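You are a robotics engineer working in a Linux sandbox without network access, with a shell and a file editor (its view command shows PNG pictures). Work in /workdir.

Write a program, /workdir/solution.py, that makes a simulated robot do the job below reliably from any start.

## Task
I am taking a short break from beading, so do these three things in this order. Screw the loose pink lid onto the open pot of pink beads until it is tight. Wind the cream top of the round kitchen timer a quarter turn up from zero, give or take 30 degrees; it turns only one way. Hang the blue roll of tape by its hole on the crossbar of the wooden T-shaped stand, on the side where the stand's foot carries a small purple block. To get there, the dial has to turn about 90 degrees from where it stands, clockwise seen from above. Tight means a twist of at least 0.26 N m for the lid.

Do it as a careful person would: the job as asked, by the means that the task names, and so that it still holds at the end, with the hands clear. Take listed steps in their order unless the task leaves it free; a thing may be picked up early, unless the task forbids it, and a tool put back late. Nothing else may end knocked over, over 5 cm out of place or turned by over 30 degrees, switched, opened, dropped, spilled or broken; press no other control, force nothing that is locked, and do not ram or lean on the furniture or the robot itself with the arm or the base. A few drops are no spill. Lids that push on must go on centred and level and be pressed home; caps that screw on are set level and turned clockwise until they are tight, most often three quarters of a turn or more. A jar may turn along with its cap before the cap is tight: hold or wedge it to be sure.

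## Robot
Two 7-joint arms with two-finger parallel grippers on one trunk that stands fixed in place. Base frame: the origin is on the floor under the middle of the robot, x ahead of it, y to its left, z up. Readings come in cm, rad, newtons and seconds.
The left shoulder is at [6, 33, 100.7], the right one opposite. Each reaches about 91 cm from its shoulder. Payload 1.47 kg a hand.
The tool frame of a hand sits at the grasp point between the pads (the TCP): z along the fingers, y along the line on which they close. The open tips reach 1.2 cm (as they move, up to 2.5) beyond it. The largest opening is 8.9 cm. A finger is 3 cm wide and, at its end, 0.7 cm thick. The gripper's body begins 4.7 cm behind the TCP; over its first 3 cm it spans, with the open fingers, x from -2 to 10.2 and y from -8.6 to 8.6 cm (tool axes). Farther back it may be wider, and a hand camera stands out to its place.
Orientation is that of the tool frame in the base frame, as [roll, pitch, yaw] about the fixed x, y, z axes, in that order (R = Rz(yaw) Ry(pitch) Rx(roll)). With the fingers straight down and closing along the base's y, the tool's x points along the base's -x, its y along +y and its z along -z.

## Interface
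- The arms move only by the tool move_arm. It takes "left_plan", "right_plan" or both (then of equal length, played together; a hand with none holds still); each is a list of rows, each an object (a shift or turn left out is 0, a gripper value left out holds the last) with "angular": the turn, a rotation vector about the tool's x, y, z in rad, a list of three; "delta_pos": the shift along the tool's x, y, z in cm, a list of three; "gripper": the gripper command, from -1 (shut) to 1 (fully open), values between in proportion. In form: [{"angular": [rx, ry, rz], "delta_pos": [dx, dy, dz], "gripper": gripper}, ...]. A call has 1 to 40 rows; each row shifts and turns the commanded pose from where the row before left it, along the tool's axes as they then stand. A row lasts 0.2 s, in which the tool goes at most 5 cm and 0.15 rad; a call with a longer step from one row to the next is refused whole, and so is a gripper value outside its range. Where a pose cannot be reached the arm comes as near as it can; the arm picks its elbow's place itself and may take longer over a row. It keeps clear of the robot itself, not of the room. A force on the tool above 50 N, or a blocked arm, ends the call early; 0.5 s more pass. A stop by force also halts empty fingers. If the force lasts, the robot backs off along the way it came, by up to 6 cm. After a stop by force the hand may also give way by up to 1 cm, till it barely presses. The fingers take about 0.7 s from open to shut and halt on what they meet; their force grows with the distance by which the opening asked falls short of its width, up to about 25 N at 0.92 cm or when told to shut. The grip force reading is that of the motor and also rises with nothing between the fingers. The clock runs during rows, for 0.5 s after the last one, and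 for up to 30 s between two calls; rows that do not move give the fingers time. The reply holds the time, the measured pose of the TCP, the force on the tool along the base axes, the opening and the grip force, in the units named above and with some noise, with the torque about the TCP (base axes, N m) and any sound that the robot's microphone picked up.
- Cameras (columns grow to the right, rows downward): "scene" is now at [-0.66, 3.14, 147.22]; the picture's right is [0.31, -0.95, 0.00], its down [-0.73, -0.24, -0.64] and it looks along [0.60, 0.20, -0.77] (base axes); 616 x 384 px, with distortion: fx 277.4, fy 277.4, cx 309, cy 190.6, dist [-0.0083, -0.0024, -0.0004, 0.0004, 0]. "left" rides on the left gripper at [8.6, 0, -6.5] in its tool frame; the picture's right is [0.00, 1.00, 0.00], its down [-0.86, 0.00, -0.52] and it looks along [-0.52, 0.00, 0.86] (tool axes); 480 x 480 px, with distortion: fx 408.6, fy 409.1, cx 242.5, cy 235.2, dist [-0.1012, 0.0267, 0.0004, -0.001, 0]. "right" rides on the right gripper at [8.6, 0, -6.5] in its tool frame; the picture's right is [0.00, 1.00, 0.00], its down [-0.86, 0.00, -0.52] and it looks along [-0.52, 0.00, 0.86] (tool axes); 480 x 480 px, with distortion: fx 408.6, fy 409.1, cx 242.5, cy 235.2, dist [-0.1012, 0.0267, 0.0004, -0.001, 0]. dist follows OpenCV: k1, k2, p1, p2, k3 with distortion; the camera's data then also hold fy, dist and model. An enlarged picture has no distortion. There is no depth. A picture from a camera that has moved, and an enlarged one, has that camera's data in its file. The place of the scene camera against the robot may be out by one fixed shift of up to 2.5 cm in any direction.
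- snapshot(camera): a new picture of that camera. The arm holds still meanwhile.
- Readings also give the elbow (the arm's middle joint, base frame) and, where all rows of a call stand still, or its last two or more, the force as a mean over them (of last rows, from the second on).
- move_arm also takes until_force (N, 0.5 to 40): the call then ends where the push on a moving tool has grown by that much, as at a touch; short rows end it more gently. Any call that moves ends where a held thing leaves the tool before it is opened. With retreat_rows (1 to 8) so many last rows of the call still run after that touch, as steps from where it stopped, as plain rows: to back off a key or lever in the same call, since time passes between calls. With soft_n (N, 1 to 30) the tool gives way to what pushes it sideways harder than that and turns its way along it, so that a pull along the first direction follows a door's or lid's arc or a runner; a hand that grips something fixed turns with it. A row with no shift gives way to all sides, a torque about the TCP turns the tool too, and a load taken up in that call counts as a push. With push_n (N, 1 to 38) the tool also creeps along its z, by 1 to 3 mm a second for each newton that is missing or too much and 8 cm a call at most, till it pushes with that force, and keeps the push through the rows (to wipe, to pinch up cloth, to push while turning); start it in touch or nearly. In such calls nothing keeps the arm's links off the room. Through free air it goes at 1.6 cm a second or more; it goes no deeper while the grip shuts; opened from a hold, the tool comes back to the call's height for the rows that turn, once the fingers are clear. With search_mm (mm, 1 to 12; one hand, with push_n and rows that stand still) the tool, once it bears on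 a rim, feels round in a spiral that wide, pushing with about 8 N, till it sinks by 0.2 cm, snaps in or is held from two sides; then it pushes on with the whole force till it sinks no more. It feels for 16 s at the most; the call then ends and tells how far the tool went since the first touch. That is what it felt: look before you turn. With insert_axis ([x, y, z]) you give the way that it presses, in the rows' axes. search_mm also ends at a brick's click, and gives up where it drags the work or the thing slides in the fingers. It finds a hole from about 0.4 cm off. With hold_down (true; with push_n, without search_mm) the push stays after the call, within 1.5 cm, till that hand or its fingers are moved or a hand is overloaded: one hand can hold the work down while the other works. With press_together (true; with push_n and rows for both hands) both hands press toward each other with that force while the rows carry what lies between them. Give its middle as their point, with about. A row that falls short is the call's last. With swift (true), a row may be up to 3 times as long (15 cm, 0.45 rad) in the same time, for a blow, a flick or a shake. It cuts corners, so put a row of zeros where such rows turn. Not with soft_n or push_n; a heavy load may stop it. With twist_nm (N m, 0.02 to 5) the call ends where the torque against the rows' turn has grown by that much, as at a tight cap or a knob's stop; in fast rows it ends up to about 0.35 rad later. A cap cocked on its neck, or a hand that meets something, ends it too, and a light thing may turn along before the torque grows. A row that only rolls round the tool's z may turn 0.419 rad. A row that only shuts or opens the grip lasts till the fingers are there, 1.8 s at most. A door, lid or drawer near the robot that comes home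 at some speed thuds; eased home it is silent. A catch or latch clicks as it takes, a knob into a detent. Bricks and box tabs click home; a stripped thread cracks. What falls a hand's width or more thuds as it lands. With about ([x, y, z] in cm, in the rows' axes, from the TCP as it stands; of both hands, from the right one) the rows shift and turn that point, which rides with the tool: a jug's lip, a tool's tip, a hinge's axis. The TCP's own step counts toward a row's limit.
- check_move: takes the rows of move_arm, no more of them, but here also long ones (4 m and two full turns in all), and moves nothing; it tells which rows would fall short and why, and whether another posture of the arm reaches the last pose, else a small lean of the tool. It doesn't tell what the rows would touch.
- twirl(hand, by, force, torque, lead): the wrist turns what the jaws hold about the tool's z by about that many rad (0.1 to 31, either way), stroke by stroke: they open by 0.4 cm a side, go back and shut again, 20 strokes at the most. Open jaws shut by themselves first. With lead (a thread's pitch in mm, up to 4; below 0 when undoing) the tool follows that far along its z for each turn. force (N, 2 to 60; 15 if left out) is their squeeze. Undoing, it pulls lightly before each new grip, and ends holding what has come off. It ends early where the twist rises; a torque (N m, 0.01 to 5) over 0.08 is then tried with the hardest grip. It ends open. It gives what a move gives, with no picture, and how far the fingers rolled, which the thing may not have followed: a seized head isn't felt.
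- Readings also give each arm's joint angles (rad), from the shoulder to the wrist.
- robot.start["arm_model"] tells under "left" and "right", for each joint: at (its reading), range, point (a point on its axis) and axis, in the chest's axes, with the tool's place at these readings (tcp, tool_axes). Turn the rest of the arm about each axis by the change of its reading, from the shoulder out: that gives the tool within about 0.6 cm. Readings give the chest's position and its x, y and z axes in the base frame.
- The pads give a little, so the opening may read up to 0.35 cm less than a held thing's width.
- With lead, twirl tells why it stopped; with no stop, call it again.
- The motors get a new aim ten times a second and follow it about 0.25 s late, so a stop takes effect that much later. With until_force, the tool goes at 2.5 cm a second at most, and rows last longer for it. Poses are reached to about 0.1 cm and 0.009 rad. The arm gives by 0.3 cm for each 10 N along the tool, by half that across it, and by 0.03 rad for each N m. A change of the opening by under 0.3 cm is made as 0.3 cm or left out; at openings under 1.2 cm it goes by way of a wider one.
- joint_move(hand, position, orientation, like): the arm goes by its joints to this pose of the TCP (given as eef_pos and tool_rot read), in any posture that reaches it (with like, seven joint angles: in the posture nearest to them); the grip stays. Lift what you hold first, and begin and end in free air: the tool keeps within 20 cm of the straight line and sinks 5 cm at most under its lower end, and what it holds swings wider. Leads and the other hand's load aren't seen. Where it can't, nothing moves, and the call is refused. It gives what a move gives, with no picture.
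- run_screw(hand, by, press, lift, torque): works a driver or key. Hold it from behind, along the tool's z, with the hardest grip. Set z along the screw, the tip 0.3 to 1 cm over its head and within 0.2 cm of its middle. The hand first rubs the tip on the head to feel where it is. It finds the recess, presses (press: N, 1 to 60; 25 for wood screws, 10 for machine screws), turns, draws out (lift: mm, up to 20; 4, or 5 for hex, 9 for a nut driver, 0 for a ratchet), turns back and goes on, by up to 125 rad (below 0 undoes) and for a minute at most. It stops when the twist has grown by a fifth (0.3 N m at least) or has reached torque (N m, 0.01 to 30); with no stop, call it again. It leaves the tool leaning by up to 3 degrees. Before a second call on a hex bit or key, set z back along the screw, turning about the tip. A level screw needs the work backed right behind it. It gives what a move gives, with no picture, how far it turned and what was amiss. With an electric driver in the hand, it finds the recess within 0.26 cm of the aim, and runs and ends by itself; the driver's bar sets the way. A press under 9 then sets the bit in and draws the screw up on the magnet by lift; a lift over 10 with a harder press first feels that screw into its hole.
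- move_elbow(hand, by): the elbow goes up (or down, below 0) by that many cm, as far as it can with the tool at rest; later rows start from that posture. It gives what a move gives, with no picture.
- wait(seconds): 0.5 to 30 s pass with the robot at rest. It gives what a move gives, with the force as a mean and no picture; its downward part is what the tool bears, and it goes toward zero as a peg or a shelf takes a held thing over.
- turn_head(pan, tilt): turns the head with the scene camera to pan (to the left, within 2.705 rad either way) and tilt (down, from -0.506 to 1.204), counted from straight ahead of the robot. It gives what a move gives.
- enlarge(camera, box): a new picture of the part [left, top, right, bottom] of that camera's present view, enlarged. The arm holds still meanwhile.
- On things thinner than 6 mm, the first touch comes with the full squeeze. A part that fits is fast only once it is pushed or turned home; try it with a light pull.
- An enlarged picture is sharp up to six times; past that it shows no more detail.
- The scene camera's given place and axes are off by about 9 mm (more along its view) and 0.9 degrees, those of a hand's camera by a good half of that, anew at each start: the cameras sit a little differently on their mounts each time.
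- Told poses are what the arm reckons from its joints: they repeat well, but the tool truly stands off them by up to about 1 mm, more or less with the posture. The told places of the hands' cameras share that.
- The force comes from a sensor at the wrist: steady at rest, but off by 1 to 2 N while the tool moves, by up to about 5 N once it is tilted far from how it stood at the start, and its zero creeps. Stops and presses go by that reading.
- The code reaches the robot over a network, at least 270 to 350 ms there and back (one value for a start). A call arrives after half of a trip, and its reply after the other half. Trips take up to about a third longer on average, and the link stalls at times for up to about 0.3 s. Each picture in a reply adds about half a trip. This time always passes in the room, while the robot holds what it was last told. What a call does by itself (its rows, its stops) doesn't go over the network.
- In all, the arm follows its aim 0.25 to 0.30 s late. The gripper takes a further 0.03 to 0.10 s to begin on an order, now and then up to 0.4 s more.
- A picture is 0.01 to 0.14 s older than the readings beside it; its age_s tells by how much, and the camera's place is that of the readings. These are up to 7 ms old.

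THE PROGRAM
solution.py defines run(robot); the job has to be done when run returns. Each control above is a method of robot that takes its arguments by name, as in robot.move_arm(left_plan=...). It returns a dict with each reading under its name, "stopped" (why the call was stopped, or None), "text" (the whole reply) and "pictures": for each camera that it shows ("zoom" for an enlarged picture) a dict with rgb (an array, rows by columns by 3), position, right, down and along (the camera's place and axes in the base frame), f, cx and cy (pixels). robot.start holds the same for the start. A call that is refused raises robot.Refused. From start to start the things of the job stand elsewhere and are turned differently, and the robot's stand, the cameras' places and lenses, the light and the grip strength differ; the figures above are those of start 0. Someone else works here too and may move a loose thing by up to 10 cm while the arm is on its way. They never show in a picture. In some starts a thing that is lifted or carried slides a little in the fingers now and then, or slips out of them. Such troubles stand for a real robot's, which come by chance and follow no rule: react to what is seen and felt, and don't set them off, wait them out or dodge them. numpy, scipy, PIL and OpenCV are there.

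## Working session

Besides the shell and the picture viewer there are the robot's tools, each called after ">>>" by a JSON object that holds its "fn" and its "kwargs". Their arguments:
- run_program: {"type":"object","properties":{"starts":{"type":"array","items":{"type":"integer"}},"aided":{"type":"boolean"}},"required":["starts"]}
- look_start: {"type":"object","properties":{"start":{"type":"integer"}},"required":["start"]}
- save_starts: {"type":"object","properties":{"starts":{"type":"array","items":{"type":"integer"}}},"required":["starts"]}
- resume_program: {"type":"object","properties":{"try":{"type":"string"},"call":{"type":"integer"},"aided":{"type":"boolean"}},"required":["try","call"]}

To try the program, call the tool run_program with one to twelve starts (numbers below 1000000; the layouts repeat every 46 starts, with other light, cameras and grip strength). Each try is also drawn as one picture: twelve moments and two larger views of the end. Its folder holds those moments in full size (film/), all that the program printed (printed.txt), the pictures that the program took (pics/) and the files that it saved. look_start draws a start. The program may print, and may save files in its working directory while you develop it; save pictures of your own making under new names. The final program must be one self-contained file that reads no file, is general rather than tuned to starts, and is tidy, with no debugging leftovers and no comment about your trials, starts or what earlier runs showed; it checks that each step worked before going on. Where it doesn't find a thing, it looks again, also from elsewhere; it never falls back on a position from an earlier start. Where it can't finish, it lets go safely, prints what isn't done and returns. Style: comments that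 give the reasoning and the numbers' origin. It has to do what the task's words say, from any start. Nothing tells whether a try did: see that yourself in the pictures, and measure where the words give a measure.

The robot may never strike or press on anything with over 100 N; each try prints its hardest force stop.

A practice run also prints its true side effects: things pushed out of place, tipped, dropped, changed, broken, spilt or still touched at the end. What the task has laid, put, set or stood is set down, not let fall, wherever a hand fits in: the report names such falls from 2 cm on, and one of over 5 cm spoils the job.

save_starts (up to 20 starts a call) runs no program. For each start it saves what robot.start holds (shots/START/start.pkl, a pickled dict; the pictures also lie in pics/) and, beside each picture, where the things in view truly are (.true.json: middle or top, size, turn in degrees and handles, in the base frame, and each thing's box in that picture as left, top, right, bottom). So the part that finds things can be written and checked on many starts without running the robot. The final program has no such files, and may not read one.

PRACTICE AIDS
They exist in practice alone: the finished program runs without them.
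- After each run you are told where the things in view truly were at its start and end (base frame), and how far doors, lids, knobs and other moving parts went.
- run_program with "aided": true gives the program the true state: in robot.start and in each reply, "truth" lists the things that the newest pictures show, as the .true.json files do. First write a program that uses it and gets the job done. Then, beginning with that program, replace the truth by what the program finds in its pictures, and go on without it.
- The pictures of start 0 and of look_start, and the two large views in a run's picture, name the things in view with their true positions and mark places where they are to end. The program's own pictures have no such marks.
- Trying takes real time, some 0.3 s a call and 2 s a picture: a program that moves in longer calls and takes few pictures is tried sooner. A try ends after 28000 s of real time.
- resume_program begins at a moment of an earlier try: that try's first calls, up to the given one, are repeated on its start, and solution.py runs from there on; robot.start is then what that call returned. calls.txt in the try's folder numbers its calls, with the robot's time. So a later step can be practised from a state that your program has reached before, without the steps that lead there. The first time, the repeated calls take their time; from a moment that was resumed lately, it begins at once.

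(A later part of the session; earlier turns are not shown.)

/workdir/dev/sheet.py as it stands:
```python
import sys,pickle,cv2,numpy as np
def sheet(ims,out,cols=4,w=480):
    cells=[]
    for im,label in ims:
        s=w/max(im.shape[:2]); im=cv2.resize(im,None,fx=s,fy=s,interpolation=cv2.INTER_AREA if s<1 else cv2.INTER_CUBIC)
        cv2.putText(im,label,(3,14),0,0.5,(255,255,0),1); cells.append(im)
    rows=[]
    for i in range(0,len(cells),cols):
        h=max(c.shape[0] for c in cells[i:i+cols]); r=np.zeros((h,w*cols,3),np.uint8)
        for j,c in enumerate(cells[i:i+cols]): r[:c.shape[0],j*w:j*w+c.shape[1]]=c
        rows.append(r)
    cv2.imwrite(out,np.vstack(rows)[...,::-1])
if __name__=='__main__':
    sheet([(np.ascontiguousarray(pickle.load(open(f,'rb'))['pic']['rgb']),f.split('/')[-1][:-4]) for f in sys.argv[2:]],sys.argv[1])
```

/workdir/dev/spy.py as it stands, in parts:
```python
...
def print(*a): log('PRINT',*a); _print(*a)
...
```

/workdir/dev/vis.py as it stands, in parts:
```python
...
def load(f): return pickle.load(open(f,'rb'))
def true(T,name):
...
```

```bash
cd /workdir && cat src/d_body.py src/e_plans.py
```

```text
# --------------------------------------------------------------------------- moving

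class Slipped(Unfinished):
    """The held thing has left the hand."""


class Body:
    """The robot's controls, with its latest readings."""

    def __init__(self, robot):
        self.robot = robot
        self.state = robot.start
        self.arms = {side: Arm(robot.start, side) for side in ("left", "right")}
        self.shut = {"left": False, "right": False}

    def call(self, control, **arguments):
        try:
            reply = getattr(self.robot, control)(**arguments)
        except self.robot.Refused as refusal:
            raise Unfinished(f"{control} was refused: {refusal}") from refusal
        if "left_eef_pos" in reply:
            self.state = reply
        return reply

    def pose(self, side):
        angles = Rotation.from_euler("xyz", self.state[side + "_tool_rot"])
        return shift(self.state[side + "_eef_pos"]) @ turn(angles.as_rotvec())

    def joints(self, side):
        return np.array(self.state[side + "_joint angles"])

    def gap(self, side):
        return self.state[side + "_finger_gap"]

    def force(self, side):
        return np.array(self.state[side + "_ft_force"])

    def twist(self, side, centre):
        """The torque on the tool about the vertical through centre, in N m."""
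        lever = (origin(self.pose(side)) - centre) / 100
        return self.state[side + "_torque"][2] + np.cross(lever, self.force(side))[2]

    def bulk(self, side):
        centres, radii = self.arms[side].balls(self.joints(side)[None], hand_balls(self.gap(side)))
        return centres[0], radii

    def rows(self, side, rows, **stops):
        """Run rows; gives the reason if they were stopped."""
        for first in range(0, len(rows), 40):
            stopped = self.call("move_arm", **{side + "_plan": rows[first:first + 40]},
                                **stops)["stopped"]
            if stopped and "left the tool" in stopped:
                raise Slipped("it slipped from the fingers")
            if stopped:
                return stopped
        return None

    def follow(self, side, waypoints, step=4.0, angle=0.14, rest=0, **stops):
        """Go straight from waypoint to waypoint, by at most step and angle in each row."""
        poses = [self.pose(side)]
        for goal in waypoints:
            start, count = poses[-1], steps_needed(poses[-1], goal, step, angle)
            poses += [between(start, goal, k / count) for k in range(1, count + 1)]
        steps = [inverse(A) @ B for A, B in zip(poses, poses[1:])]
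        rows = [{"delta_pos": origin(T).tolist(), "angular": rotvec_of(T).tolist()} for T in steps]
        return self.rows(side, rows + [{}] * rest, **stops)

    def move(self, side, *waypoints, within=0.5, **how):
        """Follow the waypoints and make sure of ending within so many cm of the last."""
        for _ in range(3):
            stopped = self.follow(side, waypoints, **how)
            if stopped:
                raise Unfinished(f"the {side} hand met something on its way")
            miss = inverse(self.pose(side)) @ waypoints[-1]
            if length(origin(miss)) < within and length(rotvec_of(miss)) < 0.04:
                return
            waypoints = waypoints[-1:]
        if length(origin(miss)) > 0.5 or length(rotvec_of(miss)) > 0.06:
            raise Unfinished(f"the {side} hand fell short of its goal")

    def reach(self, side, *waypoints, within=0.15):
        """Move in among things, slowly, stopping at 7 N: thrice the sensor's noise in motion."""
        self.move(side, *waypoints, within=within, step=1.5, until_force=7)

    def holds(self, side):
        return self.shut[side] and self.gap(side) > 0.8

    def grip(self, side, gap):
        self.shut[side] = gap == 0.0
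        self.rows(side, [{"gripper": 2 * gap / FULL_GAP - 1}])

    def grasp(self, side, width, name):
        """Shut the hand on something that wide.  The pads give by up to 0.35 cm."""
        self.grip(side, 0.0)
        if not width - 0.45 < self.gap(side) < width + 0.35:
            raise Unfinished(f"the fingers shut at {self.gap(side):.1f} cm, not on the {name}")

    def travel(self, side, goal, room):
        """Take the empty hand to the posture goal, by its joints."""
        arm, q = self.arms[side], self.joints(side)
        for corner in joint_path(arm, q, goal, room, hand_balls(self.gap(side))):
            # Pieces of 0.9 rad, more at the wrist, keep the tool within the 20 cm of its line
            # that joint_move allows, and the arm on the path that was checked.
            swing = np.abs(corner - q) / (0.9, 0.9, 0.9, 0.9, 1.2, 1.2, 2.0)
            pieces = math.ceil(swing.max() - 0.02)
            for k in range(1, pieces + 1):
                like = q + (corner - q) * k / pieces
                T = arm.pose(like[None])[0]
                angles = Rotation.from_matrix(T[:3, :3]).as_euler("xyz")
                if self.call("joint_move", hand=side, position=origin(T).tolist(),
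                             orientation=angles.tolist(), like=like.tolist())["stopped"]:
                    raise Unfinished(f"the {side} arm met something on its way")
            q = corner


# --------------------------------------------------------------------------- ways to do the steps

HEADINGS = np.arange(24) * 15 * DEG
LOOK_BACK = 9.0      # from this far before a grasp, the thing is in the middle of the picture


def choose(arm, routes, costs, room, balls, what):
    """The best of the routes: its index, and the posture in which to begin it."""
    penalty, start = rate(arm, routes, room, balls)
    best = int(np.argmin(penalty + costs))
    if not np.isfinite(penalty[best]):
        raise Unfinished(f"found no way to {what}")
    return best, start[best]


def viewing(point, heading, lean, distance, right=0.0, up=0.0):
    """A tool pose from which the hand's camera sees point at that distance: in the middle of
    its picture, or right and up from there by so many focal lengths."""
    ray = vec(-0.52, 0, 0.86) + right * vec(0, 1, 0) + up * vec(0.86, 0, 0.52)
    return hand_pose(point, heading, lean) @ shift(-vec(8.6, 0, -6.5) - distance * ray)


def circling_route(point, heading, lean, near):
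    """Views that differ in side, slant, distance and the place in the picture, so that each of
    the six ways in which the camera may sit wrongly shows in another way."""
    views = ((50, 0, 10, 0, 0), (25, -15, 2, 0.27, 0.2), (0, 5, 1, 0, -0.1),
             (-25, -15, 2, -0.27, 0.2), (-50, -15, 7, 0, 0))
    return route_of(*(viewing(point, heading + swing * DEG, lean + slant * DEG, near + more, *place)
                      for swing, slant, more, *place in views))


# The lid.  It runs down its thread in some 260 degrees.  One hand does the first 140, in which
# the thread takes 0.035 N m and the table can hold the pot; two hands do the rest.
LID_GAP, POT_GAP, TURN_GAP = 7.0, 7.2, 6.3
RUN_DOWN = 140 * DEG
STROKE = 60 * DEG
TIGHT = 0.38         # N m: the 0.26 asked for, with half as much again for the sensor's errors
LID_TIPS = 0.1       # the finger tips stay this far over the lid's lower edge


def lid_grasp(foot, heading, lean=0.0):
    return hand_pose(foot + LID_TIPS * UP, heading, lean, tip_reach(2 * LID_RADIUS))


def screwing_route(pot, heading):
    """Over the pot, down on it, round with the lid, and up again."""
    seat = pot + LID_LOOSE * UP
    turns = [lid_grasp(seat, heading - RUN_DOWN * k / 4) for k in range(5)]
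    return route_of(ring_view(turns[0]), raised(turns[0], 2.0), *turns, raised(turns[-1], 6.0))


def lid_route(lid, pot, heading, swing):
    """Pick the lid up, and on to the pot at the height of the look at its ring."""
    pick, screwing = lid_grasp(lid, heading), screwing_route(pot, heading + swing)
    lifted = raised(pick, screwing[:, 0, 2, 3] - pick[..., 2, 3])
    return np.concatenate([route_of(backed(pick, LOOK_BACK), pick, lifted), screwing], 1)


def ring_view(seated):
    """Beside the pot, from where the held lid hides none of its ring."""
    return seated @ shift(vec(-4.7, 0, -2.4))


def holding_route(pot, heading):
    """The steadying hand comes in low, 22 degrees off level so that its body clears the table,
    and takes the pot under its shoulder with the finger tips, out of the other hand's way."""
    grasp = hand_pose(pot + 2.6 * UP, heading, -68 * DEG, 1.5)
    return route_of(raised(backed(grasp, LOOK_BACK), 3.0), backed(grasp, 6.0), grasp)


def tightening_route(pot, heading):
    """The turning hand leans 20 degrees away from the steadying one, and its stroke stays
    within 30 degrees of facing it, which keeps their knuckles apart."""
    seat = pot + (LID_TIGHT + 0.25) * UP
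    first, middle, last = (lid_grasp(seat, heading + k * STROKE / 2, 20 * DEG) for k in (1, 0, -1))
    return route_of(backed(first, LOOK_BACK), first, middle, last, backed(last, LOOK_BACK))


def two_hand_penalties(arms, spots, room):
    """How well both hands can work on the pot at each of spots, [spot, heading]."""
    headings = np.arange(-135, 46, 15) * DEG
    pot, heading = spots[:, None], headings[None]
    penalty, _ = rate(arms["left"], holding_route(pot, heading), room, hand_balls(POT_GAP))
    turning = tightening_route(pot, heading)
    fit = np.isfinite(penalty)
    if fit.any():
        penalty[fit] += rate(arms["right"], turning[fit], room, hand_balls(TURN_GAP))[0]
    return penalty.reshape(len(spots), -1), headings


def screwing_penalties(arms, spots, room):
    routes = screwing_route(spots[:, None], HEADINGS[None, ::2])
    return rate(arms["right"], routes, room, hand_balls(LID_GAP))[0].reshape(len(spots), -1).min(1)


def workplace_penalties(arms, spots, room):
    """How well the whole closing can be done at each of spots."""
    penalty = two_hand_penalties(arms, spots, room)[0].min(1)
    fit = np.isfinite(penalty)
    if fit.any():
        penalty[fit] += screwing_penalties(arms, spots[fit], room)
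    return penalty


def pot_route(source, target, heading, lean):
    """The pot goes upright and 1.5 cm over the table, so that a slip would not spill it."""
    take, leave = (hand_pose(foot + 2.2 * UP, heading, lean, tip_reach(2 * POT_RADIUS))
                   for foot in (source, target))
    return route_of(backed(take, LOOK_BACK), take, raised(take, 1.5), raised(leave, 1.5), leave,
                    backed(leave, LOOK_BACK))


def pot_ways():
    heading, lean = options(HEADINGS, np.array([0, -15, 15, -30]) * DEG)
    return heading, lean, np.abs(lean) * 2


def free_for_pot(source, targets, room):
    """Whether the pot has 1 cm to spare along the straight line to each of targets."""
    line = source + np.linspace(0, 1, 30)[None, :, None] * (targets - source)[:, None]
    free = room.to_things(line + 1.5 * UP).min(-1) > POT_RADIUS + 1.0
    if room.table is not None:
        spare = room.table.to_clutter(line)
        free &= spare.min(-1) > np.minimum(spare[:, 0] - 0.5, POT_RADIUS + 1.0)
    return free


# The timer.  It runs back by 0.1 degree a second once wound, so it is wound a little past
# the quarter, which leaves it within the 30 degrees allowed for seven minutes.
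WIND = 102 * DEG
TIMER_GAP = 8.5


def winding_route(timer, heading, lean, angle):
    """The finger tips stay 0.9 cm over the timer's base, which must not be gripped."""
    tips = timer + (TIMER_BASE + 0.9) * UP
    turns = [hand_pose(tips, heading - angle * k / 4, lean, tip_reach(2 * TIMER_RADIUS))
             for k in range(5)]
    return route_of(backed(turns[0], LOOK_BACK), *turns, backed(turns[-1], 7.0))


# The tape.
HANG_AT = 5.5        # from the post: leaves 1.75 cm of bar beyond the tape and room for the hand
PICK_GAP, WALL_GAP, RELEASE_GAP = 5.6, 2.2, 3.5
TAPE_BALLS = np.c_[np.r_[ring(4.7, 0.7, 16), ring(4.7, 1.8, 16)], np.full(32, 0.95)]


def wall_grasp(side, lean):
    """The tool's pose in the tape's frame when it holds the wall on the tape's x axis.

    One finger goes into the hole, where its two edges meet the wall along a chord.  A leaning
    finger makes a longer chord, and its lowest corner stays 0.4 cm over the table.
    """
    sin, cos = abs(math.sin(lean)), math.cos(lean)
    tip_height = 0.4 + FINGER_WIDTH / 2 * sin
    ahead = FINGER_WIDTH / 2 * cos
    behind = FINGER_WIDTH / 2 / cos + (TAPE_WIDTH - tip_height) * sin / cos
    inner = math.sqrt(TAPE_HOLE ** 2 - ((ahead + behind) / 2) ** 2)
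    along = -side * np.sign(lean) * (behind - ahead) / 2
    tip = vec((inner + TAPE_RADIUS) / 2, along, tip_height)
    return hand_pose(tip, side * math.pi / 2, lean, tip_reach(WALL_GAP))


def with_tape(grasp):
    held = np.c_[carry(inverse(grasp), TAPE_BALLS[:, :3]), TAPE_BALLS[:, 3]]
    return np.r_[hand_balls(WALL_GAP), held]


def hanging_ways():
    """Ways to present the tape to the bar, as turns in the stand's frame, and their costs.

    The hand may be on either face of the tape and anywhere round it.  As the hole is six
    times as wide as the bar, the tape may also be askew, which gives the arm more reach.
    """
    askew = [(0.0, 0.0)] + [(a * DEG, b * 45 * DEG) for a in (14, 27) for b in range(8)]
    face, clock, askew = options((1, -1), np.arange(12) * 30 * DEG, askew)
    amount, way = askew.T
    ways = (turn(vec(0, amount * np.cos(way), amount * np.sin(way)))
            @ turn(vec(0, face * math.pi / 2, 0)) @ turn(vec(0, 0, clock)))
    return ways, (amount / (16 * DEG)) ** 2


def hanging_route(stand, ways, grasp):
    """Before the bar's end, threaded on, lowered onto the bar, fingers drawn out, and away.

    The bar goes through the hole 0.6 cm off its middle, away from the finger that is in it.
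    """
    normal = ways[..., :3, 2]
    pitch = np.abs(normal[..., 2])
    sag = TAPE_HOLE * np.sqrt(1 - pitch ** 2) - TAPE_WIDTH / 2 * pitch - BAR_RADIUS

    def at(distance, drop, aside):
        middle = shift(vec(distance, 0, BAR_HEIGHT - drop))
        return stand @ middle @ ways @ shift(vec(aside, 0, -TAPE_WIDTH / 2)) @ grasp

    skew = TAPE_RADIUS * length(normal[..., 1:])
    lowered = at(HANG_AT, sag, 0)
    drawn = shift(3.2 * normal @ stand[:3, :3].T) @ lowered
    return route_of(at(BAR_REACH + 3.0 + skew, 0, 0.6), at(HANG_AT, 0, 0.6), lowered, drawn,
                    backed(drawn, 6.0))


def hanging_penalties(arm, q, routes, room, grasp):
    """Play the hanging routes from the postures q: the tape held, then the hand open."""
    threading, q = play(arm, q, routes[:, :2], room, with_tape(grasp))
    return threading + play(arm, q, routes[:, 1:], room, hand_balls(RELEASE_GAP))[0]


def final_hanging(arm, q, grasp, room):
    """The best hanging route for an arm that holds the tape near the bar's end, in posture q."""
    here, (ways, costs) = arm.pose(q[None])[0], hanging_ways()
    routes = hanging_route(room.things["stand"], ways, grasp)
    leads = route_of(here, routes[:, 0])
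    near = np.argsort(duration(leads))[:60]
    leading, q = play(arm, np.tile(q, (len(near), 1)), leads[near], room, with_tape(grasp))
    total = (leading + hanging_penalties(arm, q, routes[near], room, grasp) + costs[near]
             + 2 * duration(leads[near]))
    if not np.isfinite(total.min()):
        raise Unfinished("found no way to thread the tape as it is held")
    return routes[near[np.argmin(total)]]


def detours(A, B, stand):
    """Ways from A to B for the held tape: straight, over the stand, and round it."""
    middle = between(A, B, 0.5)
    outward = unit((origin(middle) - origin(stand)) * (1, 1, 0))
    high = TABLE + POST_HEIGHT + 13.0
    return [route_of(A, between(A, B, 0.3), between(A, B, 0.7), B),
            route_of(A, shift(10 * outward) @ between(A, B, 0.35),
                     shift(10 * outward) @ between(A, B, 0.8), B),
            route_of(A, *(raised(T, high - T[..., 2, 3]) for T in (A, B)), B)]


def duration(routes):
    """Seconds that routes take at the rows' top speed."""
    steps = inverse(routes[:, :-1]) @ routes[:, 1:]
    return np.maximum(length(origin(steps)) / 20, length(rotvec_of(steps)) / 0.7).sum(-1)


@dataclass
class TapePlan:
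    cost: float
    posture: np.ndarray      # at the look before the pick
    pick: np.ndarray         # the tool's pose at the pick, in the frame of the lying tape
    grasp: np.ndarray        # the same, counted from the gripped place on the wall
    carry: np.ndarray        # waypoints from the lifted tape to the bar's end
    way: np.ndarray          # one of hanging_ways

    def carrying(self, tape):
        return [raised(tape @ self.pick, 9.0), *self.carry[1:]]

    def works(self, arm, q, tape, room):
        """Whether the arm can go through with it from the posture q."""
        pick = tape @ self.pick
        picking = route_of(arm.pose(q[None])[0], backed(pick, 6.0), pick, raised(pick, 9.0))
        first, q = play(arm, q[None], picking, room, hand_balls(PICK_GAP))
        second, q = play(arm, q, route_of(*self.carrying(tape)), room, with_tape(self.grasp))
        hanging = hanging_route(room.things["stand"], self.way, self.grasp)
        return np.isfinite(first + second + hanging_penalties(arm, q, hanging, room, self.grasp))[0]


def plan_tape(arm, tape, room):
    """Find the hanging first, as it has the least room, and then work back to the pick."""
    stand, (ways, costs), plans = room.things["stand"], hanging_ways(), []
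    for side, lean in itertools.product((1, -1), (-22 * DEG, 22 * DEG, -38 * DEG)):
        grasp = wall_grasp(side, lean)
        routes = hanging_route(stand, ways, grasp)
        q, which = postures(arm, routes[:, 0])
        if not len(q):
            continue
        hanging = hanging_penalties(arm, q, routes[which], room, grasp) + costs[which]
        best = [i for i in np.argsort(hanging)[:8] if np.isfinite(hanging[i])]
        if not best:
            continue
        index, place = options(best, HEADINGS[::2])
        pick = turn(vec(0, 0, place)) @ grasp
        lifted = raised(tape @ pick, 9.0)
        for back in detours(routes[which[index], 0], lifted, stand):
            carrying, q_lifted = play(arm, q[index], back, room, with_tape(grasp))
            picking, q_look = play(
                arm, q_lifted, route_of(lifted, tape @ pick, backed(tape @ pick, LOOK_BACK + 3)),
                room, hand_balls(PICK_GAP))
            total = hanging[index] + carrying + picking + 0.5 * duration(back) + abs(lean)
            i = int(np.argmin(total))
            plans.append(TapePlan(total[i], q_look[i], pick[i], grasp, back[i, ::-1],
                                  ways[which[index[i]]]))
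    for plan in sorted(plans, key=lambda plan: plan.cost):
        if np.isfinite(plan.cost) and plan.works(arm, plan.posture, tape, room):
            return plan
    raise Unfinished("found no way to bring the tape to the bar")
```

```bash
cd /workdir && cat src/f_job.py
```

```text
# --------------------------------------------------------------------------- the job

THINGS = ("stand", "pot", "lid", "timer", "tape")
LOOKOUTS = (("right", 52, -26), ("left", 52, 26), ("right", 72, -14), ("left", 72, 14))


class Job:
    def __init__(self, robot):
        self.body = Body(robot)
        self.eyes = Eyes(self.body)
        self.arms = self.body.arms
        self.things = {}
        self.table = None
        self.lid_on = False
        self.pot_home = None
        self.wound = 0.0
        self.way_back = {}       # for a hand that carries something: waypoints to set it down by

    # ----- keeping track of things

    def room(self, side):
        other = "left" if side == "right" else "right"
        # Until its camera is aligned, the head misplaces things by up to 4 cm.
        return Room(self.things, self.table, self.body.bulk(other), 0.0 if self.table else 3.0)

    def place(self, name):
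        return origin(self.things[name])

    def note(self, name, sighting):
        """Take a sighting as the thing's place, unless it leaves the stand's side unknown."""
        frame = sighting.frame
        if name == "stand":
            frame = facing_purple(sighting.views[0], frame)
            if frame is None and name in self.things:
                flipped = sighting.frame[:, 0] @ self.things[name][:, 0] < 0
                frame = sighting.frame @ turn(vec(0, 0, math.pi * flipped))
        if frame is not None:
            self.things[name] = frame
        return frame is not None

    def find(self, overview, name):
        if name == "lid" and self.lid_on:
            return True
        last_seen = self.things.get(name)
        sighting = self.eyes.search(overview, self.model(name, self.lid_on), last_seen)
        if name == "pot" and not (sighting and sighting.share > Eyes.SURE):
            # After a mishap the lid may be on the pot, or off it, against expectation.
            other = self.eyes.search(overview, self.model(name, not self.lid_on), last_seen)
            if other and other.share > Eyes.SURE:
                sighting, self.lid_on = other, not self.lid_on
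                self.things.pop("lid", None)
        return sighting is not None and self.note(name, sighting)

    @staticmethod
    def model(name, lid_on):
        return "closed pot" if name == "pot" and lid_on else name

    def survey(self, *needed):
        """Look for all things with the head; for needed ones that it misses, also with the
        hands' cameras from high over the table."""
        self.park("left", "right")
        overview = self.eyes.snapshot("scene")
        missing = [name for name in THINGS if not self.find(overview, name) and name in needed]
        heading, lean = options(HEADINGS, np.array([0, 15, 30]) * DEG)
        for side, x, y in LOOKOUTS:
            if not missing:
                return
            views = route_of(viewing(vec(x, y, TABLE), heading, lean, 48.0))
            _, posture = choose(self.arms[side], views, -lean, self.room(side),
                                hand_balls(FULL_GAP), "look from above")
            self.body.travel(side, posture, self.room(side))
            overview = self.eyes.snapshot(side)
            missing = [name for name in missing if not self.find(overview, name)]
            self.park(side)
        if missing:
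            raise Unfinished(f"can't find the {missing[0]}")

    def look(self, side, name):
        """Measure a thing with the hand's camera; gives how far it is from where it was."""
        before = self.place(name)
        sighting = self.eyes.close_up(side, self.model(name, self.lid_on), self.things[name])
        if not (sighting and self.note(name, sighting)):
            raise Unfinished(f"the {name} is not seen where it should be")
        return length(self.place(name) - before)

    # ----- getting about

    def leave_start(self):
        """Nothing is known of the table yet, so both hands go aside at their greatest height."""
        for side, outward in (("left", 1), ("right", -1)):
            start = self.body.pose(side)
            high = raised(start, max(112 - start[2, 3], 0))
            aside = swung(shift(vec(34, 50 * outward, high[2, 3]) - origin(high)) @ high,
                          vec(34, 50 * outward, 0), 0.6 * outward)
            self.body.follow(side, [high, aside])
        # Tilted by 0.9 rad, the head has all of the table within the arms' reach in view.
        self.body.call("turn_head", pan=0.0, tilt=0.9)

    def park(self, *sides):
        """Take hands out of the head camera's view, beside their own shoulders."""
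        for side in sides:
            outward = 1 if side == "left" else -1
            goal = hand_pose(vec(24, 62 * outward, 112), 60 * DEG * outward)
            if length(origin(self.body.pose(side)) - origin(goal)) > 2.0:
                _, posture = choose(self.arms[side], route_of(goal), 0, Room({}),
                                    hand_balls(FULL_GAP), "park")
                posture[6] = np.clip(self.body.joints(side)[6], -2.0, 2.0)
                self.body.travel(side, posture, self.room(side))

    def approach(self, side, name, routes_for, costs, gap, room=None):
        """Go to the start of the best of the routes and look at the thing from there.  Someone
        may have moved it meanwhile, so this goes on until it is seen where the hand is.
        Gives the route's index."""
        arm, balls = self.arms[side], hand_balls(gap)
        for _ in range(4):
            others = (room or self.room(side)).without(name)
            best, posture = choose(arm, routes_for(self.place(name)), costs, others, balls,
                                   f"work on the {name}")
            if abs(self.body.gap(side) - gap) > 0.3:
                self.body.grip(side, gap)
            self.body.travel(side, posture, self.room(side))
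            moved = self.look(side, name)
            onward = route_of(self.body.pose(side), *routes_for(self.place(name))[best])
            if moved < 2.5 and np.isfinite(
                    play(arm, self.body.joints(side)[None], onward, others, balls)[0][0]):
                return best
        raise Unfinished(f"the {name} does not stay in its place")

    def let_go(self):
        """Set down what is carried, open both hands and draw them back."""
        body = self.body
        for side in ("right", "left"):
            way = self.way_back.pop(side, None)
            try:
                if way and body.holds(side):
                    here = origin(body.pose(side))
                    legs = [to_segment(here, origin(A), origin(B)) for A, B in zip(way, way[1:])]
                    body.follow(side, way[np.argmin(legs) + 1:], step=2.5)
                    body.follow(side, [raised(body.pose(side), -10.0)], step=0.5, until_force=4)
            except Unfinished as trouble:
                print(f"While setting down: {trouble}.")
            if body.holds(side):
                body.grip(side, min(body.gap(side) + 2.0, FULL_GAP))
            if body.pose(side)[2, 3] < TABLE + 10:
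                back = backed(body.pose(side), 7.0)
                body.follow(side, [back, raised(back, 3.0)], step=2.0)

    def calibrate(self, side, name, near):
        """Find how the hand's camera sits, from several views of one round thing."""
        heading, lean = options(HEADINGS, (0, 15 * DEG, -15 * DEG))

        def routes_for(place):
            return circling_route(place + UP, heading, lean, near)

        best = self.approach(side, name, routes_for, np.abs(lean), FULL_GAP)
        views = []
        for pose in routes_for(self.place(name))[best]:
            self.body.move(side, pose)
            views.append(self.eyes.snapshot(side))
        self.things[name] = self.eyes.calibrate(side, name, views, self.things[name])
        self.park(side)

    def get_ready(self):
        self.survey("stand", "pot", "lid", "tape")
        self.calibrate("right", "lid", 17.0)
        self.calibrate("left", "tape", 24.0)
        self.eyes.align_head(self.things)
        self.survey("stand", "pot", "lid", "tape")
        self.table = self.eyes.table(self.things)

    # ----- the pot

    def move_pot(self, target):
        heading, lean, costs = pot_ways()

        def routes_for(place):
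            return pot_route(place, target, heading, lean)

        best = self.approach("right", "pot", routes_for, costs, POT_GAP)
        if not free_for_pot(self.place("pot"), target[None], self.room("right").without("pot"))[0]:
            raise Unfinished("the pot's way is not free")
        if self.pot_home is None:
            self.pot_home = self.place("pot").copy()
        _, take, lifted, over, leave, away = routes_for(self.place("pot"))[best]
        self.body.reach("right", take)
        self.body.grasp("right", 2 * POT_RADIUS, "pot")
        self.way_back["right"] = [over, lifted]
        self.body.move("right", lifted, over, step=2.0)
        self.body.follow("right", [raised(leave, -0.3)], step=0.3, until_force=3)
        del self.way_back["right"]
        self.body.grip("right", POT_GAP)
        self.body.move("right", away, step=2.5)
        self.things["pot"] = shift(target)
        if self.look("right", "pot") > 2.0:
            raise Unfinished("the pot does not stand where it was put")

    def make_room(self, here):
        """Move the pot to the nearest good spot unless the work can be done where it stands.
        here gives the penalty of a spot for the work that comes next."""
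        room = Room(self.things, self.table).without("pot")
        source = self.place("pot")
        staying = here(self.arms, source[None], room.without("lid"))[0]
        if staying < 3.0:
            return
        spots = vec(*options(np.arange(30, 72, 2.5), np.arange(-46, 14, 2.5)), TABLE)
        spots = spots[self.table.to_unusable(spots) > POT_RADIUS + 2.5]
        spots = spots[room.to_things(spots) > POT_RADIUS + 3.0]
        spots = spots[free_for_pot(source, spots, room)]
        spots = spots[np.argsort(length(spots - source))]
        costs = np.full(len(spots), np.inf)
        for first in range(0, len(spots), 40):
            some = spots[first:first + 40]
            costs[first:first + 40] = (workplace_penalties(self.arms, some, room.without("lid"))
                                       + 0.1 * length(some - source))
            if costs.min() < 1.5 + 0.1 * length(some[-1] - source):
                break
        if len(spots) and costs.min() < staying:
            self.move_pot(spots[np.argmin(costs)])
        elif not np.isfinite(staying):
            raise Unfinished("there is no place where the hands can work on the pot")

    def put_lid_on(self):
        body = self.body
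        self.make_room(screwing_penalties)
        self.approach("right", "pot", lambda pot: screwing_route(pot, HEADINGS), 0, LID_GAP)
        heading, swing = options(HEADINGS, np.array([0, 45, -45, 90, -90]) * DEG)

        def routes_for(lid):
            return lid_route(lid, self.place("pot"), heading, swing)

        best = self.approach("right", "lid", routes_for, 0.5 * np.abs(swing), LID_GAP,
                             self.room("right").without("pot"))
        _, pick, lifted, view, *_ = routes_for(self.place("lid"))[best]
        body.reach("right", pick, within=0.1)
        body.grasp("right", 2 * LID_RADIUS, "lid")
        in_hand = inverse(body.pose("right")) @ self.things["lid"]
        self.way_back["right"] = [raised(view, 0.5), view, lifted]
        body.move("right", lifted, view)
        self.seat_lid(in_hand, view)
        del self.way_back["right"], self.things["lid"]
        self.lid_on = True

        # The push keeps the pot from spinning: at 14 N the table holds twice the thread's drag.
        seated, pot = body.pose("right"), self.place("pot")
        body.follow("right", [swung(seated, pot, -RUN_DOWN * k / 18) for k in range(1, 19)],
                    push_n=14)
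        body.grip("right", LID_GAP)
        body.move("right", raised(body.pose("right"), LOOK_BACK), step=2.5, within=1.0)
        self.look("right", "pot")

    def seat_lid(self, in_hand, view):
        """Set the held lid on the pot's neck, which takes it only within 1.5 mm of its middle."""
        body = self.body
        for _ in range(3):
            held = body.pose("right")
            lid, pot = self.eyes.lid_and_pot(held @ in_hand, self.things["pot"])
            if pot is None or length(origin(pot) - self.place("pot")) > 2.0:
                raise Unfinished("the pot is not seen where it should be")
            if lid[2, 2] < math.cos(7 * DEG):
                raise Unfinished("the lid has tipped in the fingers")
            self.things["pot"] = pot
            seated = shift(origin(pot) + LID_LOOSE * UP - origin(lid)) @ held
            body.move("right", raised(seated, held[2, 3] - seated[2, 3]), raised(seated, 1.2),
                      within=0.06, step=2.0)
            touched = body.follow("right", [raised(seated, -0.6)], step=0.2, until_force=3)

            # Off centre, it lands on the rim, 0.55 cm too high, and has to feel for the neck.
            if touched and body.pose("right")[2, 3] > seated[2, 3] + 0.33:
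                body.rows("right", [{}, {}], push_n=6, search_mm=5)
            if touched and body.pose("right")[2, 3] < seated[2, 3] + 0.33:
                self.things["pot"] = grounded(body.pose("right") @ inverse(held) @ lid)
                return
            body.move("right", raised(seated, 2.4), view, step=2.0)
        raise Unfinished("the lid does not go onto the neck")

    def tighten_lid(self):
        body = self.body
        self.make_room(lambda *where: two_hand_penalties(*where)[0].min(1))
        self.park("right")
        room = Room(self.things, self.table).without("pot")
        penalties, headings = two_hand_penalties(self.arms, self.place("pot")[None], room)
        heading = headings[self.approach(
            "left", "pot", lambda pot: holding_route(pot, headings), penalties[0], POT_GAP)]
        body.reach("left", *holding_route(self.place("pot"), heading)[0, 1:])
        body.grasp("left", 2 * POT_RADIUS, "pot")

        # The hands are meant to work close together, so only the left arm's links count here.
        centres, radii = body.bulk("left")
        room = Room(self.things, self.table, (centres[-LINK_BALLS:], radii[-LINK_BALLS:]))
        self.approach("right", "pot", lambda pot: tightening_route(pot, heading), 0, TURN_GAP, room)
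        pot = self.place("pot")
        _, first, middle, *_ = tightening_route(pot, heading)[0]
        body.reach("right", first, within=0.12)
        for _ in range(7):
            twist = self.turn_lid(first, pot)
            if twist >= TIGHT:
                break
            body.move("right", middle, first, within=0.12, step=0.5)
        body.move("right", backed(body.pose("right"), LOOK_BACK), step=2.5, within=1.0)
        self.look("right", "pot")
        self.park("right")
        body.grip("left", POT_GAP)
        body.move("left", *holding_route(pot, heading)[0, 1::-1], step=2.5)
        if twist < TIGHT:
            raise Unfinished("the lid has not come tight")

    def turn_lid(self, first, pot):
        """One stroke from the pose first; gives the twist that the lid bore at its end."""
        body = self.body
        unloaded = body.twist("right", pot)
        body.grasp("right", 2 * LID_RADIUS, "lid")
        turned = twist = 0.0
        while turned < STROKE - 0.01 and twist < TIGHT:
            # Once the lid bears, its twist grows by 0.015 N m a degree.
            turned += (10 if twist < 0.1 else 4) * DEG
            if body.follow("right", [swung(first, pot, -turned)], angle=0.09, rest=2):
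                raise Unfinished("the hand met something while turning the lid")
            twist = body.twist("right", pot) - unloaded
        body.grip("right", TURN_GAP)
        return twist

    def close_pot(self):
        self.survey("stand", "pot", "lid")
        if not self.lid_on:
            self.put_lid_on()
        self.tighten_lid()

    def return_pot(self):
        if self.pot_home is not None:
            self.survey("stand", "pot")
            if length(self.place("pot") - self.pot_home) > 2.0:
                self.move_pot(self.pot_home)

    # ----- the timer

    def wind_timer(self):
        self.survey("stand", "timer")
        heading, lean = options(HEADINGS, np.array([0, -12, 12, -24, 24]) * DEG)
        costs = 5 * np.abs(lean)
        while self.wound < WIND - 5 * DEG:
            # One stroke if either arm has room for it, else shorter ones.
            choices = []
            for share, side in itertools.product((1, 2, 3), ("right", "left")):
                angle = min(WIND - self.wound, WIND / share)
                penalty, _ = rate(self.arms[side],
                                  winding_route(self.place("timer"), heading, lean, angle),
                                  Room(self.things, self.table).without("timer"),
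                                  hand_balls(TIMER_GAP))
                choices.append(((penalty + costs).min() + 3 * share, side, angle))
            _, side, angle = min(choices)
            self.park("left" if side == "right" else "right")

            def routes_for(timer):
                return winding_route(timer, heading, lean, angle)

            best = self.approach(side, "timer", routes_for, costs, TIMER_GAP)
            self.body.reach(side, routes_for(self.place("timer"))[best, 1])
            self.turn_dial(side, angle)

    def turn_dial(self, side, angle):
        body, timer = self.body, self.place("timer")
        unloaded = body.force(side)[2]
        body.grasp(side, 2 * TIMER_RADIUS - 0.1, "timer")

        # Unpressed, the whole timer turns along.  The dial takes 0.02 N m, and 3.5 N about
        # balance that, so it is pressed on the table with over twice as much.
        depth = 0.0
        while body.force(side)[2] - unloaded < 8.0:
            if depth > 2.0:
                raise Unfinished("the timer does not bear on the table")
            body.follow(side, [raised(body.pose(side), -0.3)], rest=2)
            depth += 0.3
        pressed = body.pose(side)
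        stopped = body.follow(side, [swung(pressed, timer, -angle * k / 8) for k in range(1, 9)],
                              angle=0.12, rest=2)
        self.wound -= rotvec_of(body.pose(side) @ inverse(pressed))[2]
        body.follow(side, [raised(body.pose(side), depth - 0.1)])
        body.grip(side, TIMER_GAP)
        body.move(side, backed(body.pose(side), 7.0), step=2.5, within=1.0)
        if stopped:
            raise Unfinished("the hand met something while winding")

    # ----- the tape

    def pick_tape(self):
        """Take the tape to the end of the bar; gives the plan by which that was done."""
        body, arm = self.body, self.arms["left"]
        body.grip("left", PICK_GAP)
        for _ in range(3):
            room = self.room("left").without("tape")
            plan = plan_tape(arm, self.things["tape"], room)
            body.travel("left", plan.posture, self.room("left"))
            if self.look("left", "tape") < 2.0 and plan.works(arm, body.joints("left"),
                                                              self.things["tape"], room):
                break
        else:
            raise Unfinished("the tape does not stay in its place")
        tape = self.things["tape"]
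        body.move("left", backed(tape @ plan.pick, 6.0))
        body.reach("left", tape @ plan.pick)
        body.grasp("left", WALL_GAP + 0.1, "tape")
        del self.things["tape"]
        self.way_back["left"] = plan.carrying(tape)[::-1]
        body.move("left", *plan.carrying(tape), step=4.8, angle=0.148)
        return plan

    def put_tape_on_bar(self, plan):
        """Thread the tape on as it now lies in the hand, and onto the bar as that now stands."""
        body, held = self.body, self.body.pose("left")
        grasp = inverse(self.eyes.tape_in_hand(held @ inverse(plan.grasp))) @ held
        sighting = self.eyes.inspect(self.eyes.snapshot("scene"), "stand", self.things["stand"], 11.0)
        if sighting.share > 0.55 and length(origin(sighting.frame) - self.place("stand")) > 1.5:
            self.note("stand", sighting)
        before, threaded, lowered, drawn, away = final_hanging(
            self.arms["left"], body.joints("left"), grasp, self.room("left"))
        self.way_back["left"][:0] = [threaded, before]
        body.move("left", before, within=0.3)
        try:
            body.move("left", threaded, step=1.0, until_force=4)
            body.follow("left", [raised(lowered, -0.5)], step=0.5, until_force=2.5)
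        except Slipped:
            pass        # it may well hang now, so the fingers have to leave it just as carefully
        del self.way_back["left"]
        rest = shift(origin(body.pose("left")) - origin(lowered) + 0.15 * UP)
        body.grip("left", RELEASE_GAP)
        body.move("left", rest @ drawn, rest @ away, step=1.5)

    def hang_tape(self):
        self.park("left", "right")
        if self.eyes.tape_hangs(self.things["stand"]):
            return
        self.survey("stand", "tape")
        heading, lean = options(HEADINGS, np.array([-10, 5, 20]) * DEG)
        self.approach("left", "stand",
                      lambda stand: route_of(viewing(stand + 9 * UP, heading, lean, 34.0)),
                      np.abs(lean + 10 * DEG), FULL_GAP)
        self.put_tape_on_bar(self.pick_tape())
        self.things["hung tape"] = self.things["stand"] @ shift(vec(HANG_AT, 0, 0))
        self.park("left")
        del self.things["hung tape"]
        if not self.eyes.tape_hangs(self.things["stand"]):
            raise Unfinished("the tape is not on the bar")

    def attempt(self, step, what):
        """Try a step, from a fresh look each time; gives whether it was done."""
        for _ in range(5):
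            try:
                step()
                return True
            except Unfinished as trouble:
                print(f"While trying to {what}: {trouble}.")
            try:
                self.let_go()
            except Unfinished as trouble:
                print(f"While letting go: {trouble}.")
        return False


def run(robot):
    job = Job(robot)
    job.attempt(job.leave_start, "clear the view")
    steps = [(job.get_ready, "find the things"), (job.close_pot, "screw the lid tight"),
             (job.return_pot, "put the pot back"), (job.wind_timer, "wind the timer"),
             (job.hang_tape, "hang up the tape")]
    while steps and job.attempt(*steps[0]):
        del steps[0]
    if steps and steps[0][0] == job.close_pot and job.attempt(*steps[1]):
        del steps[1]
    job.attempt(lambda: job.park("right", "left"), "clear the hands")
    print("Not done: " + ", ".join(what for _, what in steps) + "." if steps else "All is done.")
```

```bash
cd /workdir && cat dev/spy.py dev/tab.py dev/vis.py; ls runs | tail -20; ls dev
```

```text
# ---- dev only
import pickle, os
_S=dict(truth={},n=0,now={},body=None)
def log(*a):
    with open('log.txt','a') as f: _print('%4.0f'%(_S['body'].state['time_s'] if _S['body'] else 0),*a,file=f)
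_print=print
def print(*a): log('PRINT',*a); _print(*a)
np.set_printoptions(precision=2,suppress=True,linewidth=170)
def _take(rep):
    now={}
    for t in rep.get('truth',[]) or []:
        if t['name']=='lid' and abs(t['size'][0]-4.9)>0.3: continue
        now[t['name']]=t
    _S['truth'].update(now); _S['now']=now
def _true(name):
    T=_S['truth']
    try:
        if name=='stand':
            b=T["stand's bar"]; a=b['yaw']*DEG; p=np.array(b['top'])-5*level(a); return shift([p[0],p[1],TABLE])@turn([0,0,a])
        c=T[{'pot':'pink bead pot','closed pot':'pink bead pot','lid':'lid','timer':'dial','tape':'masking tape'}[name]]['centre']
        return shift([c[0],c[1],c[2]-0.6 if name=='lid' else TABLE])
    except KeyError: return shift([0,0,0.])
def _wrap(cls,name,after):
    f=getattr(cls,name)
    def g(s,*a,**k):
        r=f(s,*a,**k); after(s,r,*a,**k); return r
    setattr(cls,name,g)
def _call(s,r,control,**k):
    _S['body']=s; _S['n']+=1
    if r.get('pictures'): _take(r)
    if r.get('stopped'): log('  stop',control,str(r['stopped'])[:70],{x:y for x,y in k.items() if 'plan' not in x})
    for l in r.get('text','').split('\n'):
        if any(w in l for w in ('sound','heard','microphone','click','thud','tick','crack')): log('  SOUND',l[:120])
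_wrap(Body,'call',_call)
def _shot(s,v,*a):
    v.n=_S['n']; side=v.camera
    pickle.dump(dict(rgb=np.clip(v.rgb,0,255).astype(np.uint8),pic=_S['pic'],cam=side,mount=s.mounts[side],truth=_S['truth'],now=_S['now'],tool=None if side=='scene' else s.body.pose(side)) if 0 else dict(pic=_S['pic'],cam=side,mount=s.mounts[side],truth=_S['truth'],now=_S['now'],tool=None if side=='scene' else s.body.pose(side)),open('p%03d_%s.pkl'%(v.n,side),'wb'))
_vi=View.__init__
def _vi2(s,picture,*a): _S['pic']=picture; _vi(s,picture,*a)
View.__init__=_vi2
_wrap(Eyes,'snapshot',_shot); _wrap(Eyes,'enlarged',_shot)
_measure=measure
def measure(view,name,guess,span,doubt):
    s=_measure(view,name,guess,span,doubt); T=_true(name); e=(origin(s.frame)-origin(T))[:2]
    log('  see',view.n,view.camera,name.replace(' ','_'),'%.2f'%s.share,e,'moved %.1f'%length((origin(s.frame)-origin(guess))[:2]),'yaw %.0f'%((rotvec_of(inverse(T)@s.frame)[2]/DEG+90)%180-90) if name=='stand' else '')
    return s
_wrap(Job,'note',lambda s,r,name,si: name=='stand' and r and (s.things['stand'][:,0]@_true('stand')[:,0]<0) and log('WRONG SIDE'))
_wrap(Eyes,'calibrate',lambda s,r,side,name,*a: log('calib',side,origin(r)-origin(_true(name)),origin(s.mounts[side]),rotvec_of(s.mounts[side])/DEG))
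_wrap(Eyes,'align_head',lambda s,r,*a: log('align',origin(s.mounts['scene']),rotvec_of(s.mounts['scene'])/DEG))
_wrap(Eyes,'table',lambda s,r,things: pickle.dump((r.from_clutter.astype(np.float16),r.from_unusable.astype(np.float16),things),open('table.pkl','wb')))
def _held(s,r,view,name,guess,tips):
    t=_S['truth'].get({'lid':'lid','tape':'masking tape'}[name],{}); h=(0.6 if name=='lid' else 1.25)*UP[None]
    log('held',view.n,name,'%.2f'%r.share,'slid',carry(r.frame,h)[0]-carry(guess,h)[0],'tipped %.1f'%(np.arccos(min(1,r.frame[:,2]@guess[:,2]))/DEG),'err',carry(r.frame,h)[0]-t.get('centre',0),'tilt %.1f true'%(np.arccos(abs(r.frame[2,2]))/DEG),t.get('tilt'))
_wrap(Eyes,'held',_held)
_best=best_of
def best_of(view,name,frames,freedom,margin=0.5):
    r=_best(view,name,frames,freedom,margin); _S['best']=r; return r
_wrap(Eyes,'tape_hangs',lambda s,r,stand: log('hangs',_S['n'],r,'%.2f'%_S['best'].share,carry(inverse(stand),np.array([_S['truth'].get('masking tape',{}).get('centre',[0,0,0])]))[0]))
def _rows(s,r,side,rows,**k):
    if 'search_mm' in k: log('SEARCH',r)
    if 'push_n' in k or 'until_force' in k and k['until_force']<4: log('  at',side,origin(s.pose(side)),k)
_wrap(Body,'rows',_rows)
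_wrap(Body,'grasp',lambda s,r,side,w,name: log('grasp',side,name,s.gap(side),s.state[side+'_grasp_force']))
_tw=Body.twist
def _tw2(s,side,c):
    r=_tw(s,side,c); _S.setdefault('tw',[]).append(round(float(r),2)); return r
Body.twist=_tw2
_wrap(Job,'turn_lid',lambda s,r,*a: log('stroke',_S.pop('tw'),s.body.force('right')))
_wrap(Job,'turn_dial',lambda s,r,side,a: log('wound',side,round(s.wound/DEG)))
_wrap(Job,'move_pot',lambda s,r,t: log('POT MOVED',t,'home',s.pot_home))
_wrap(Job,'put_lid_on',lambda s,r: log('lid on; pot yaw',_S['truth']['pink bead pot']['yaw'] if _S['truth'] else 0))
_wrap(Job,'attempt',lambda s,r,step,what: log('==',what,r,{k:_S['truth'][k].get('yaw') for k in ('pink bead pot','kitchen timer') if k in _S['truth']},_S['truth'].get('dial',{}).get('now')))
_plan=plan_tape
def plan_tape(*a):
    p=_plan(*a); log('tape plan %.1f'%p.cost); return p
exec(open('/workdir/dev/vis.py').read())
ims=[]
for run in sys.argv[1:]:
    c,u,th=load(f'runs/{run}/table.pkl'); fs=sorted(glob.glob(f'runs/{run}/p*_scene.pkl'))
    n=max(i for i,f in enumerate(fs) if os.path.getmtime(f)<=os.path.getmtime(f'runs/{run}/table.pkl') and i<22)
    ov=[i for i,f in enumerate(fs[:30]) if 'dist' in load(f)['pic']]; i=next(a for a,b in zip(ov,ov[1:]) if b-a==5 and a>12)
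    vs=[view_of(f)[0] for f in fs[i:i+5]]; t=Table(vs,th)
    r,cc=np.indices(t.SHAPE)*t.CELL+t.CORNER[:,None,None]; P=vec(r,cc,TABLE); im=np.zeros(t.SHAPE+(3,),np.uint8)
    for v in vs:
        px,_=v.project(P); sh=v.shows(px)
        for k in range(3): im[...,k][sh]=np.clip(sample(v.rgb[...,k],px[sh]),0,255)
    for m,col in ((t.from_unusable==0,(0,0,255)),(t.from_clutter==0,(255,0,0))):
        im[m^ndimage.binary_erosion(m)]=col
    ims.append((np.ascontiguousarray(im[::-1,::-1]),run))
sheet(ims,'/tmp/s.png',2 if len(ims)>1 else 1,900)
import os; os.environ['OMP_NUM_THREADS']='1'
import pickle,glob,sys,time
sys.path.insert(0,'/workdir/dev')
for f in ('a_geo','b_arm','c_vision'): exec(open(f'/workdir/src/{f}.py').read())
from sheet import sheet
np.set_printoptions(precision=2,suppress=True,linewidth=150)
I=np.eye(4)
def load(f): return pickle.load(open(f,'rb'))
def true(T,name):
    if name in('stand','foot'):
        if "stand's bar" in T:
            b=T["stand's bar"]; a=b['yaw']*DEG; p=np.array(b['top'])-5*level(a)
            if 'bracelet stand' in T and abs(T['bracelet stand']['centre'][0]-p[0])<0.3: p=T['bracelet stand']['centre']
        else: b=T['bracelet stand']; a=b['yaw']*DEG; p=b['centre']
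        return shift([p[0],p[1],TABLE])@turn([0,0,a])
    k={'pot':'pink bead pot','beads':'pink bead pot','closed pot':'pink bead pot','lid':'lid','timer':'dial','tape':'masking tape'}[name]
    c=T[k]['centre']
    return shift([c[0],c[1],c[2]-0.6 if name=='lid' and c[2]>76 else TABLE])
def draw(v,name,frame,s=1,im=None):
    if im is None: im=cv2.resize(np.clip(v.rgb,0,255).astype(np.uint8),None,fx=s,fy=s,interpolation=cv2.INTER_CUBIC)
    _,px,n,sc,sh=(a[0] for a in v.trace(name,frame[None],60))
    for p in px[sh]: cv2.circle(im,tuple(np.round((p+0.5)*s-0.5).astype(int).tolist()),1,(0,255,0),-1)
    return im
def view_of(f):
    d=load(f); return View(d['pic'],d['cam'],d['mount']),d
011_start0
012_start0
013_start0
014_start0
014_start14
014_start19
014_start3
015_start0
016_start0
016_start13
017_start0
018_start14
018_start3
018_start6
018_start7
019_start7
020_start7
021_start7
022_start7
023_start7
base.py
e1.py
e2.py
e3.py
e4.py
e5.py
e6.py
e7.py
grid.py
kin.py
lay.py
mock.py
sheet.py
spy.py
stub_eyes.py
t1.py
t2.py
t3.py
t4.py
t5.py
t6.py
tab.py
v1.py
v2.py
v3.py
v4.py
v5.py
v6.py
v7.py
vis.py
```

```bash
cd /workdir && python3 dev/tab.py 023_start7
```

```text
(no output)
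```

View /tmp/s.png

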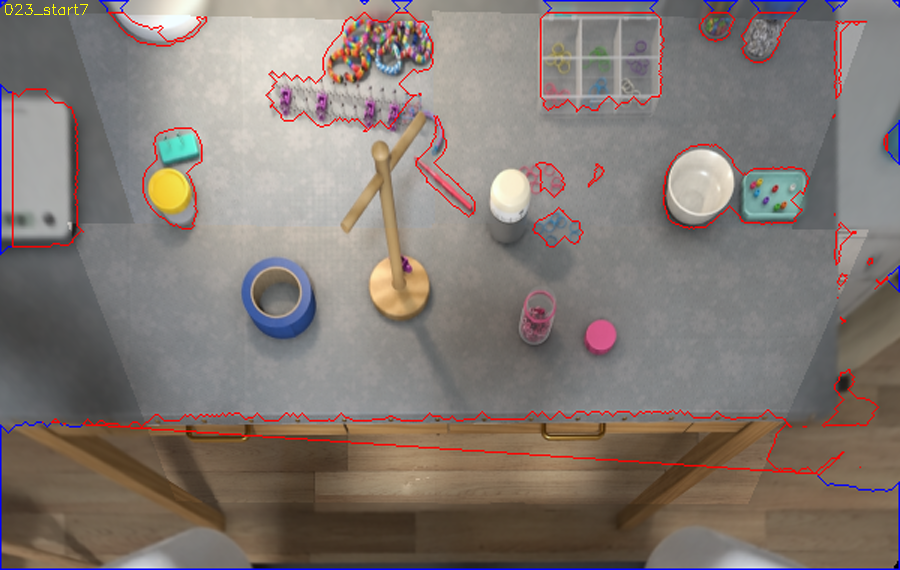

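```bash
cd /workdir && python3 - <<'E'
import json,glob
for n in range(20):
    f=glob.glob(f'shots/{n}/pics/*scene*.true.json')
    T=json.load(open(f[0]))
    T=T if isinstance(T,list) else T.get('things',T)
    if n==7: print([ (t['name'],t.get('centre',t.get('top'))) for t in T])
    d={t['name']:t for t in T}
    print(n,[(k[:9],[round(x) for x in d[k].get('centre',d[k].get('top'))[:2]],d[k].get('yaw')) for k in d if any(w in k for w in('organ','loom','tub','tray','table'))])
E
```

```text
0 []
1 []
2 [('loom base', [53, 8], 135.0), ('clip tub', [55, 30], -90.0), ('loose blu', [53, -33], None)]
3 [('loom base', [40, 2], -128.0), ('loose blu', [53, -23], None), ('loom hook', [59, -4], 48.0), ('loose pin', [58, -23], None)]
4 []
5 []
6 []
[('pink bead pot', [54.7, -14.2, 78.0]), ('dial', [72.0, -9.7, 79.8]), ('masking tape', [59.1, 27.7, 76.2]), ("stand's bar", [65.5, 5.2, 92.8]), ('bracelet stand', [61.4, 8.1, 85.1]), ('lid', [53.0, -25.0, 75.6]), ('loom base', [64.7, 7.8, 76.8]), ('loose blue loom band', [69.9, -21.0, 75.1]), ('loose blue loom band', [69.4, -17.2, 75.1])]
7 [('loom base', [65, 8], -36.0), ('loose blu', [69, -17], None)]
8 [('loom base', [61, 10], -168.0)]
9 [('loom base', [55, 11], 120.0), ('bead tray', [76, -54], -90.0)]
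10 [('loom base', [72, 7], -9.0)]
11 []
12 [('loom base', [78, 17], -34.0)]
13 []
14 [('loom base', [57, 16], 86.0), ('loose blu', [73, -18], None)]
15 [('loom base', [74, 25], 95.0)]
16 []
17 [('loose blu', [78, -18], None), ('loom base', [75, 20], 141.0)]
18 [('loose blu', [78, -18], None), ('loom base', [74, 20], 79.0)]
19 [('loom base', [57, 1], 88.0), ('loose blu', [75, -21], None), ('loom hook', [84, 1], 48.0)]
```

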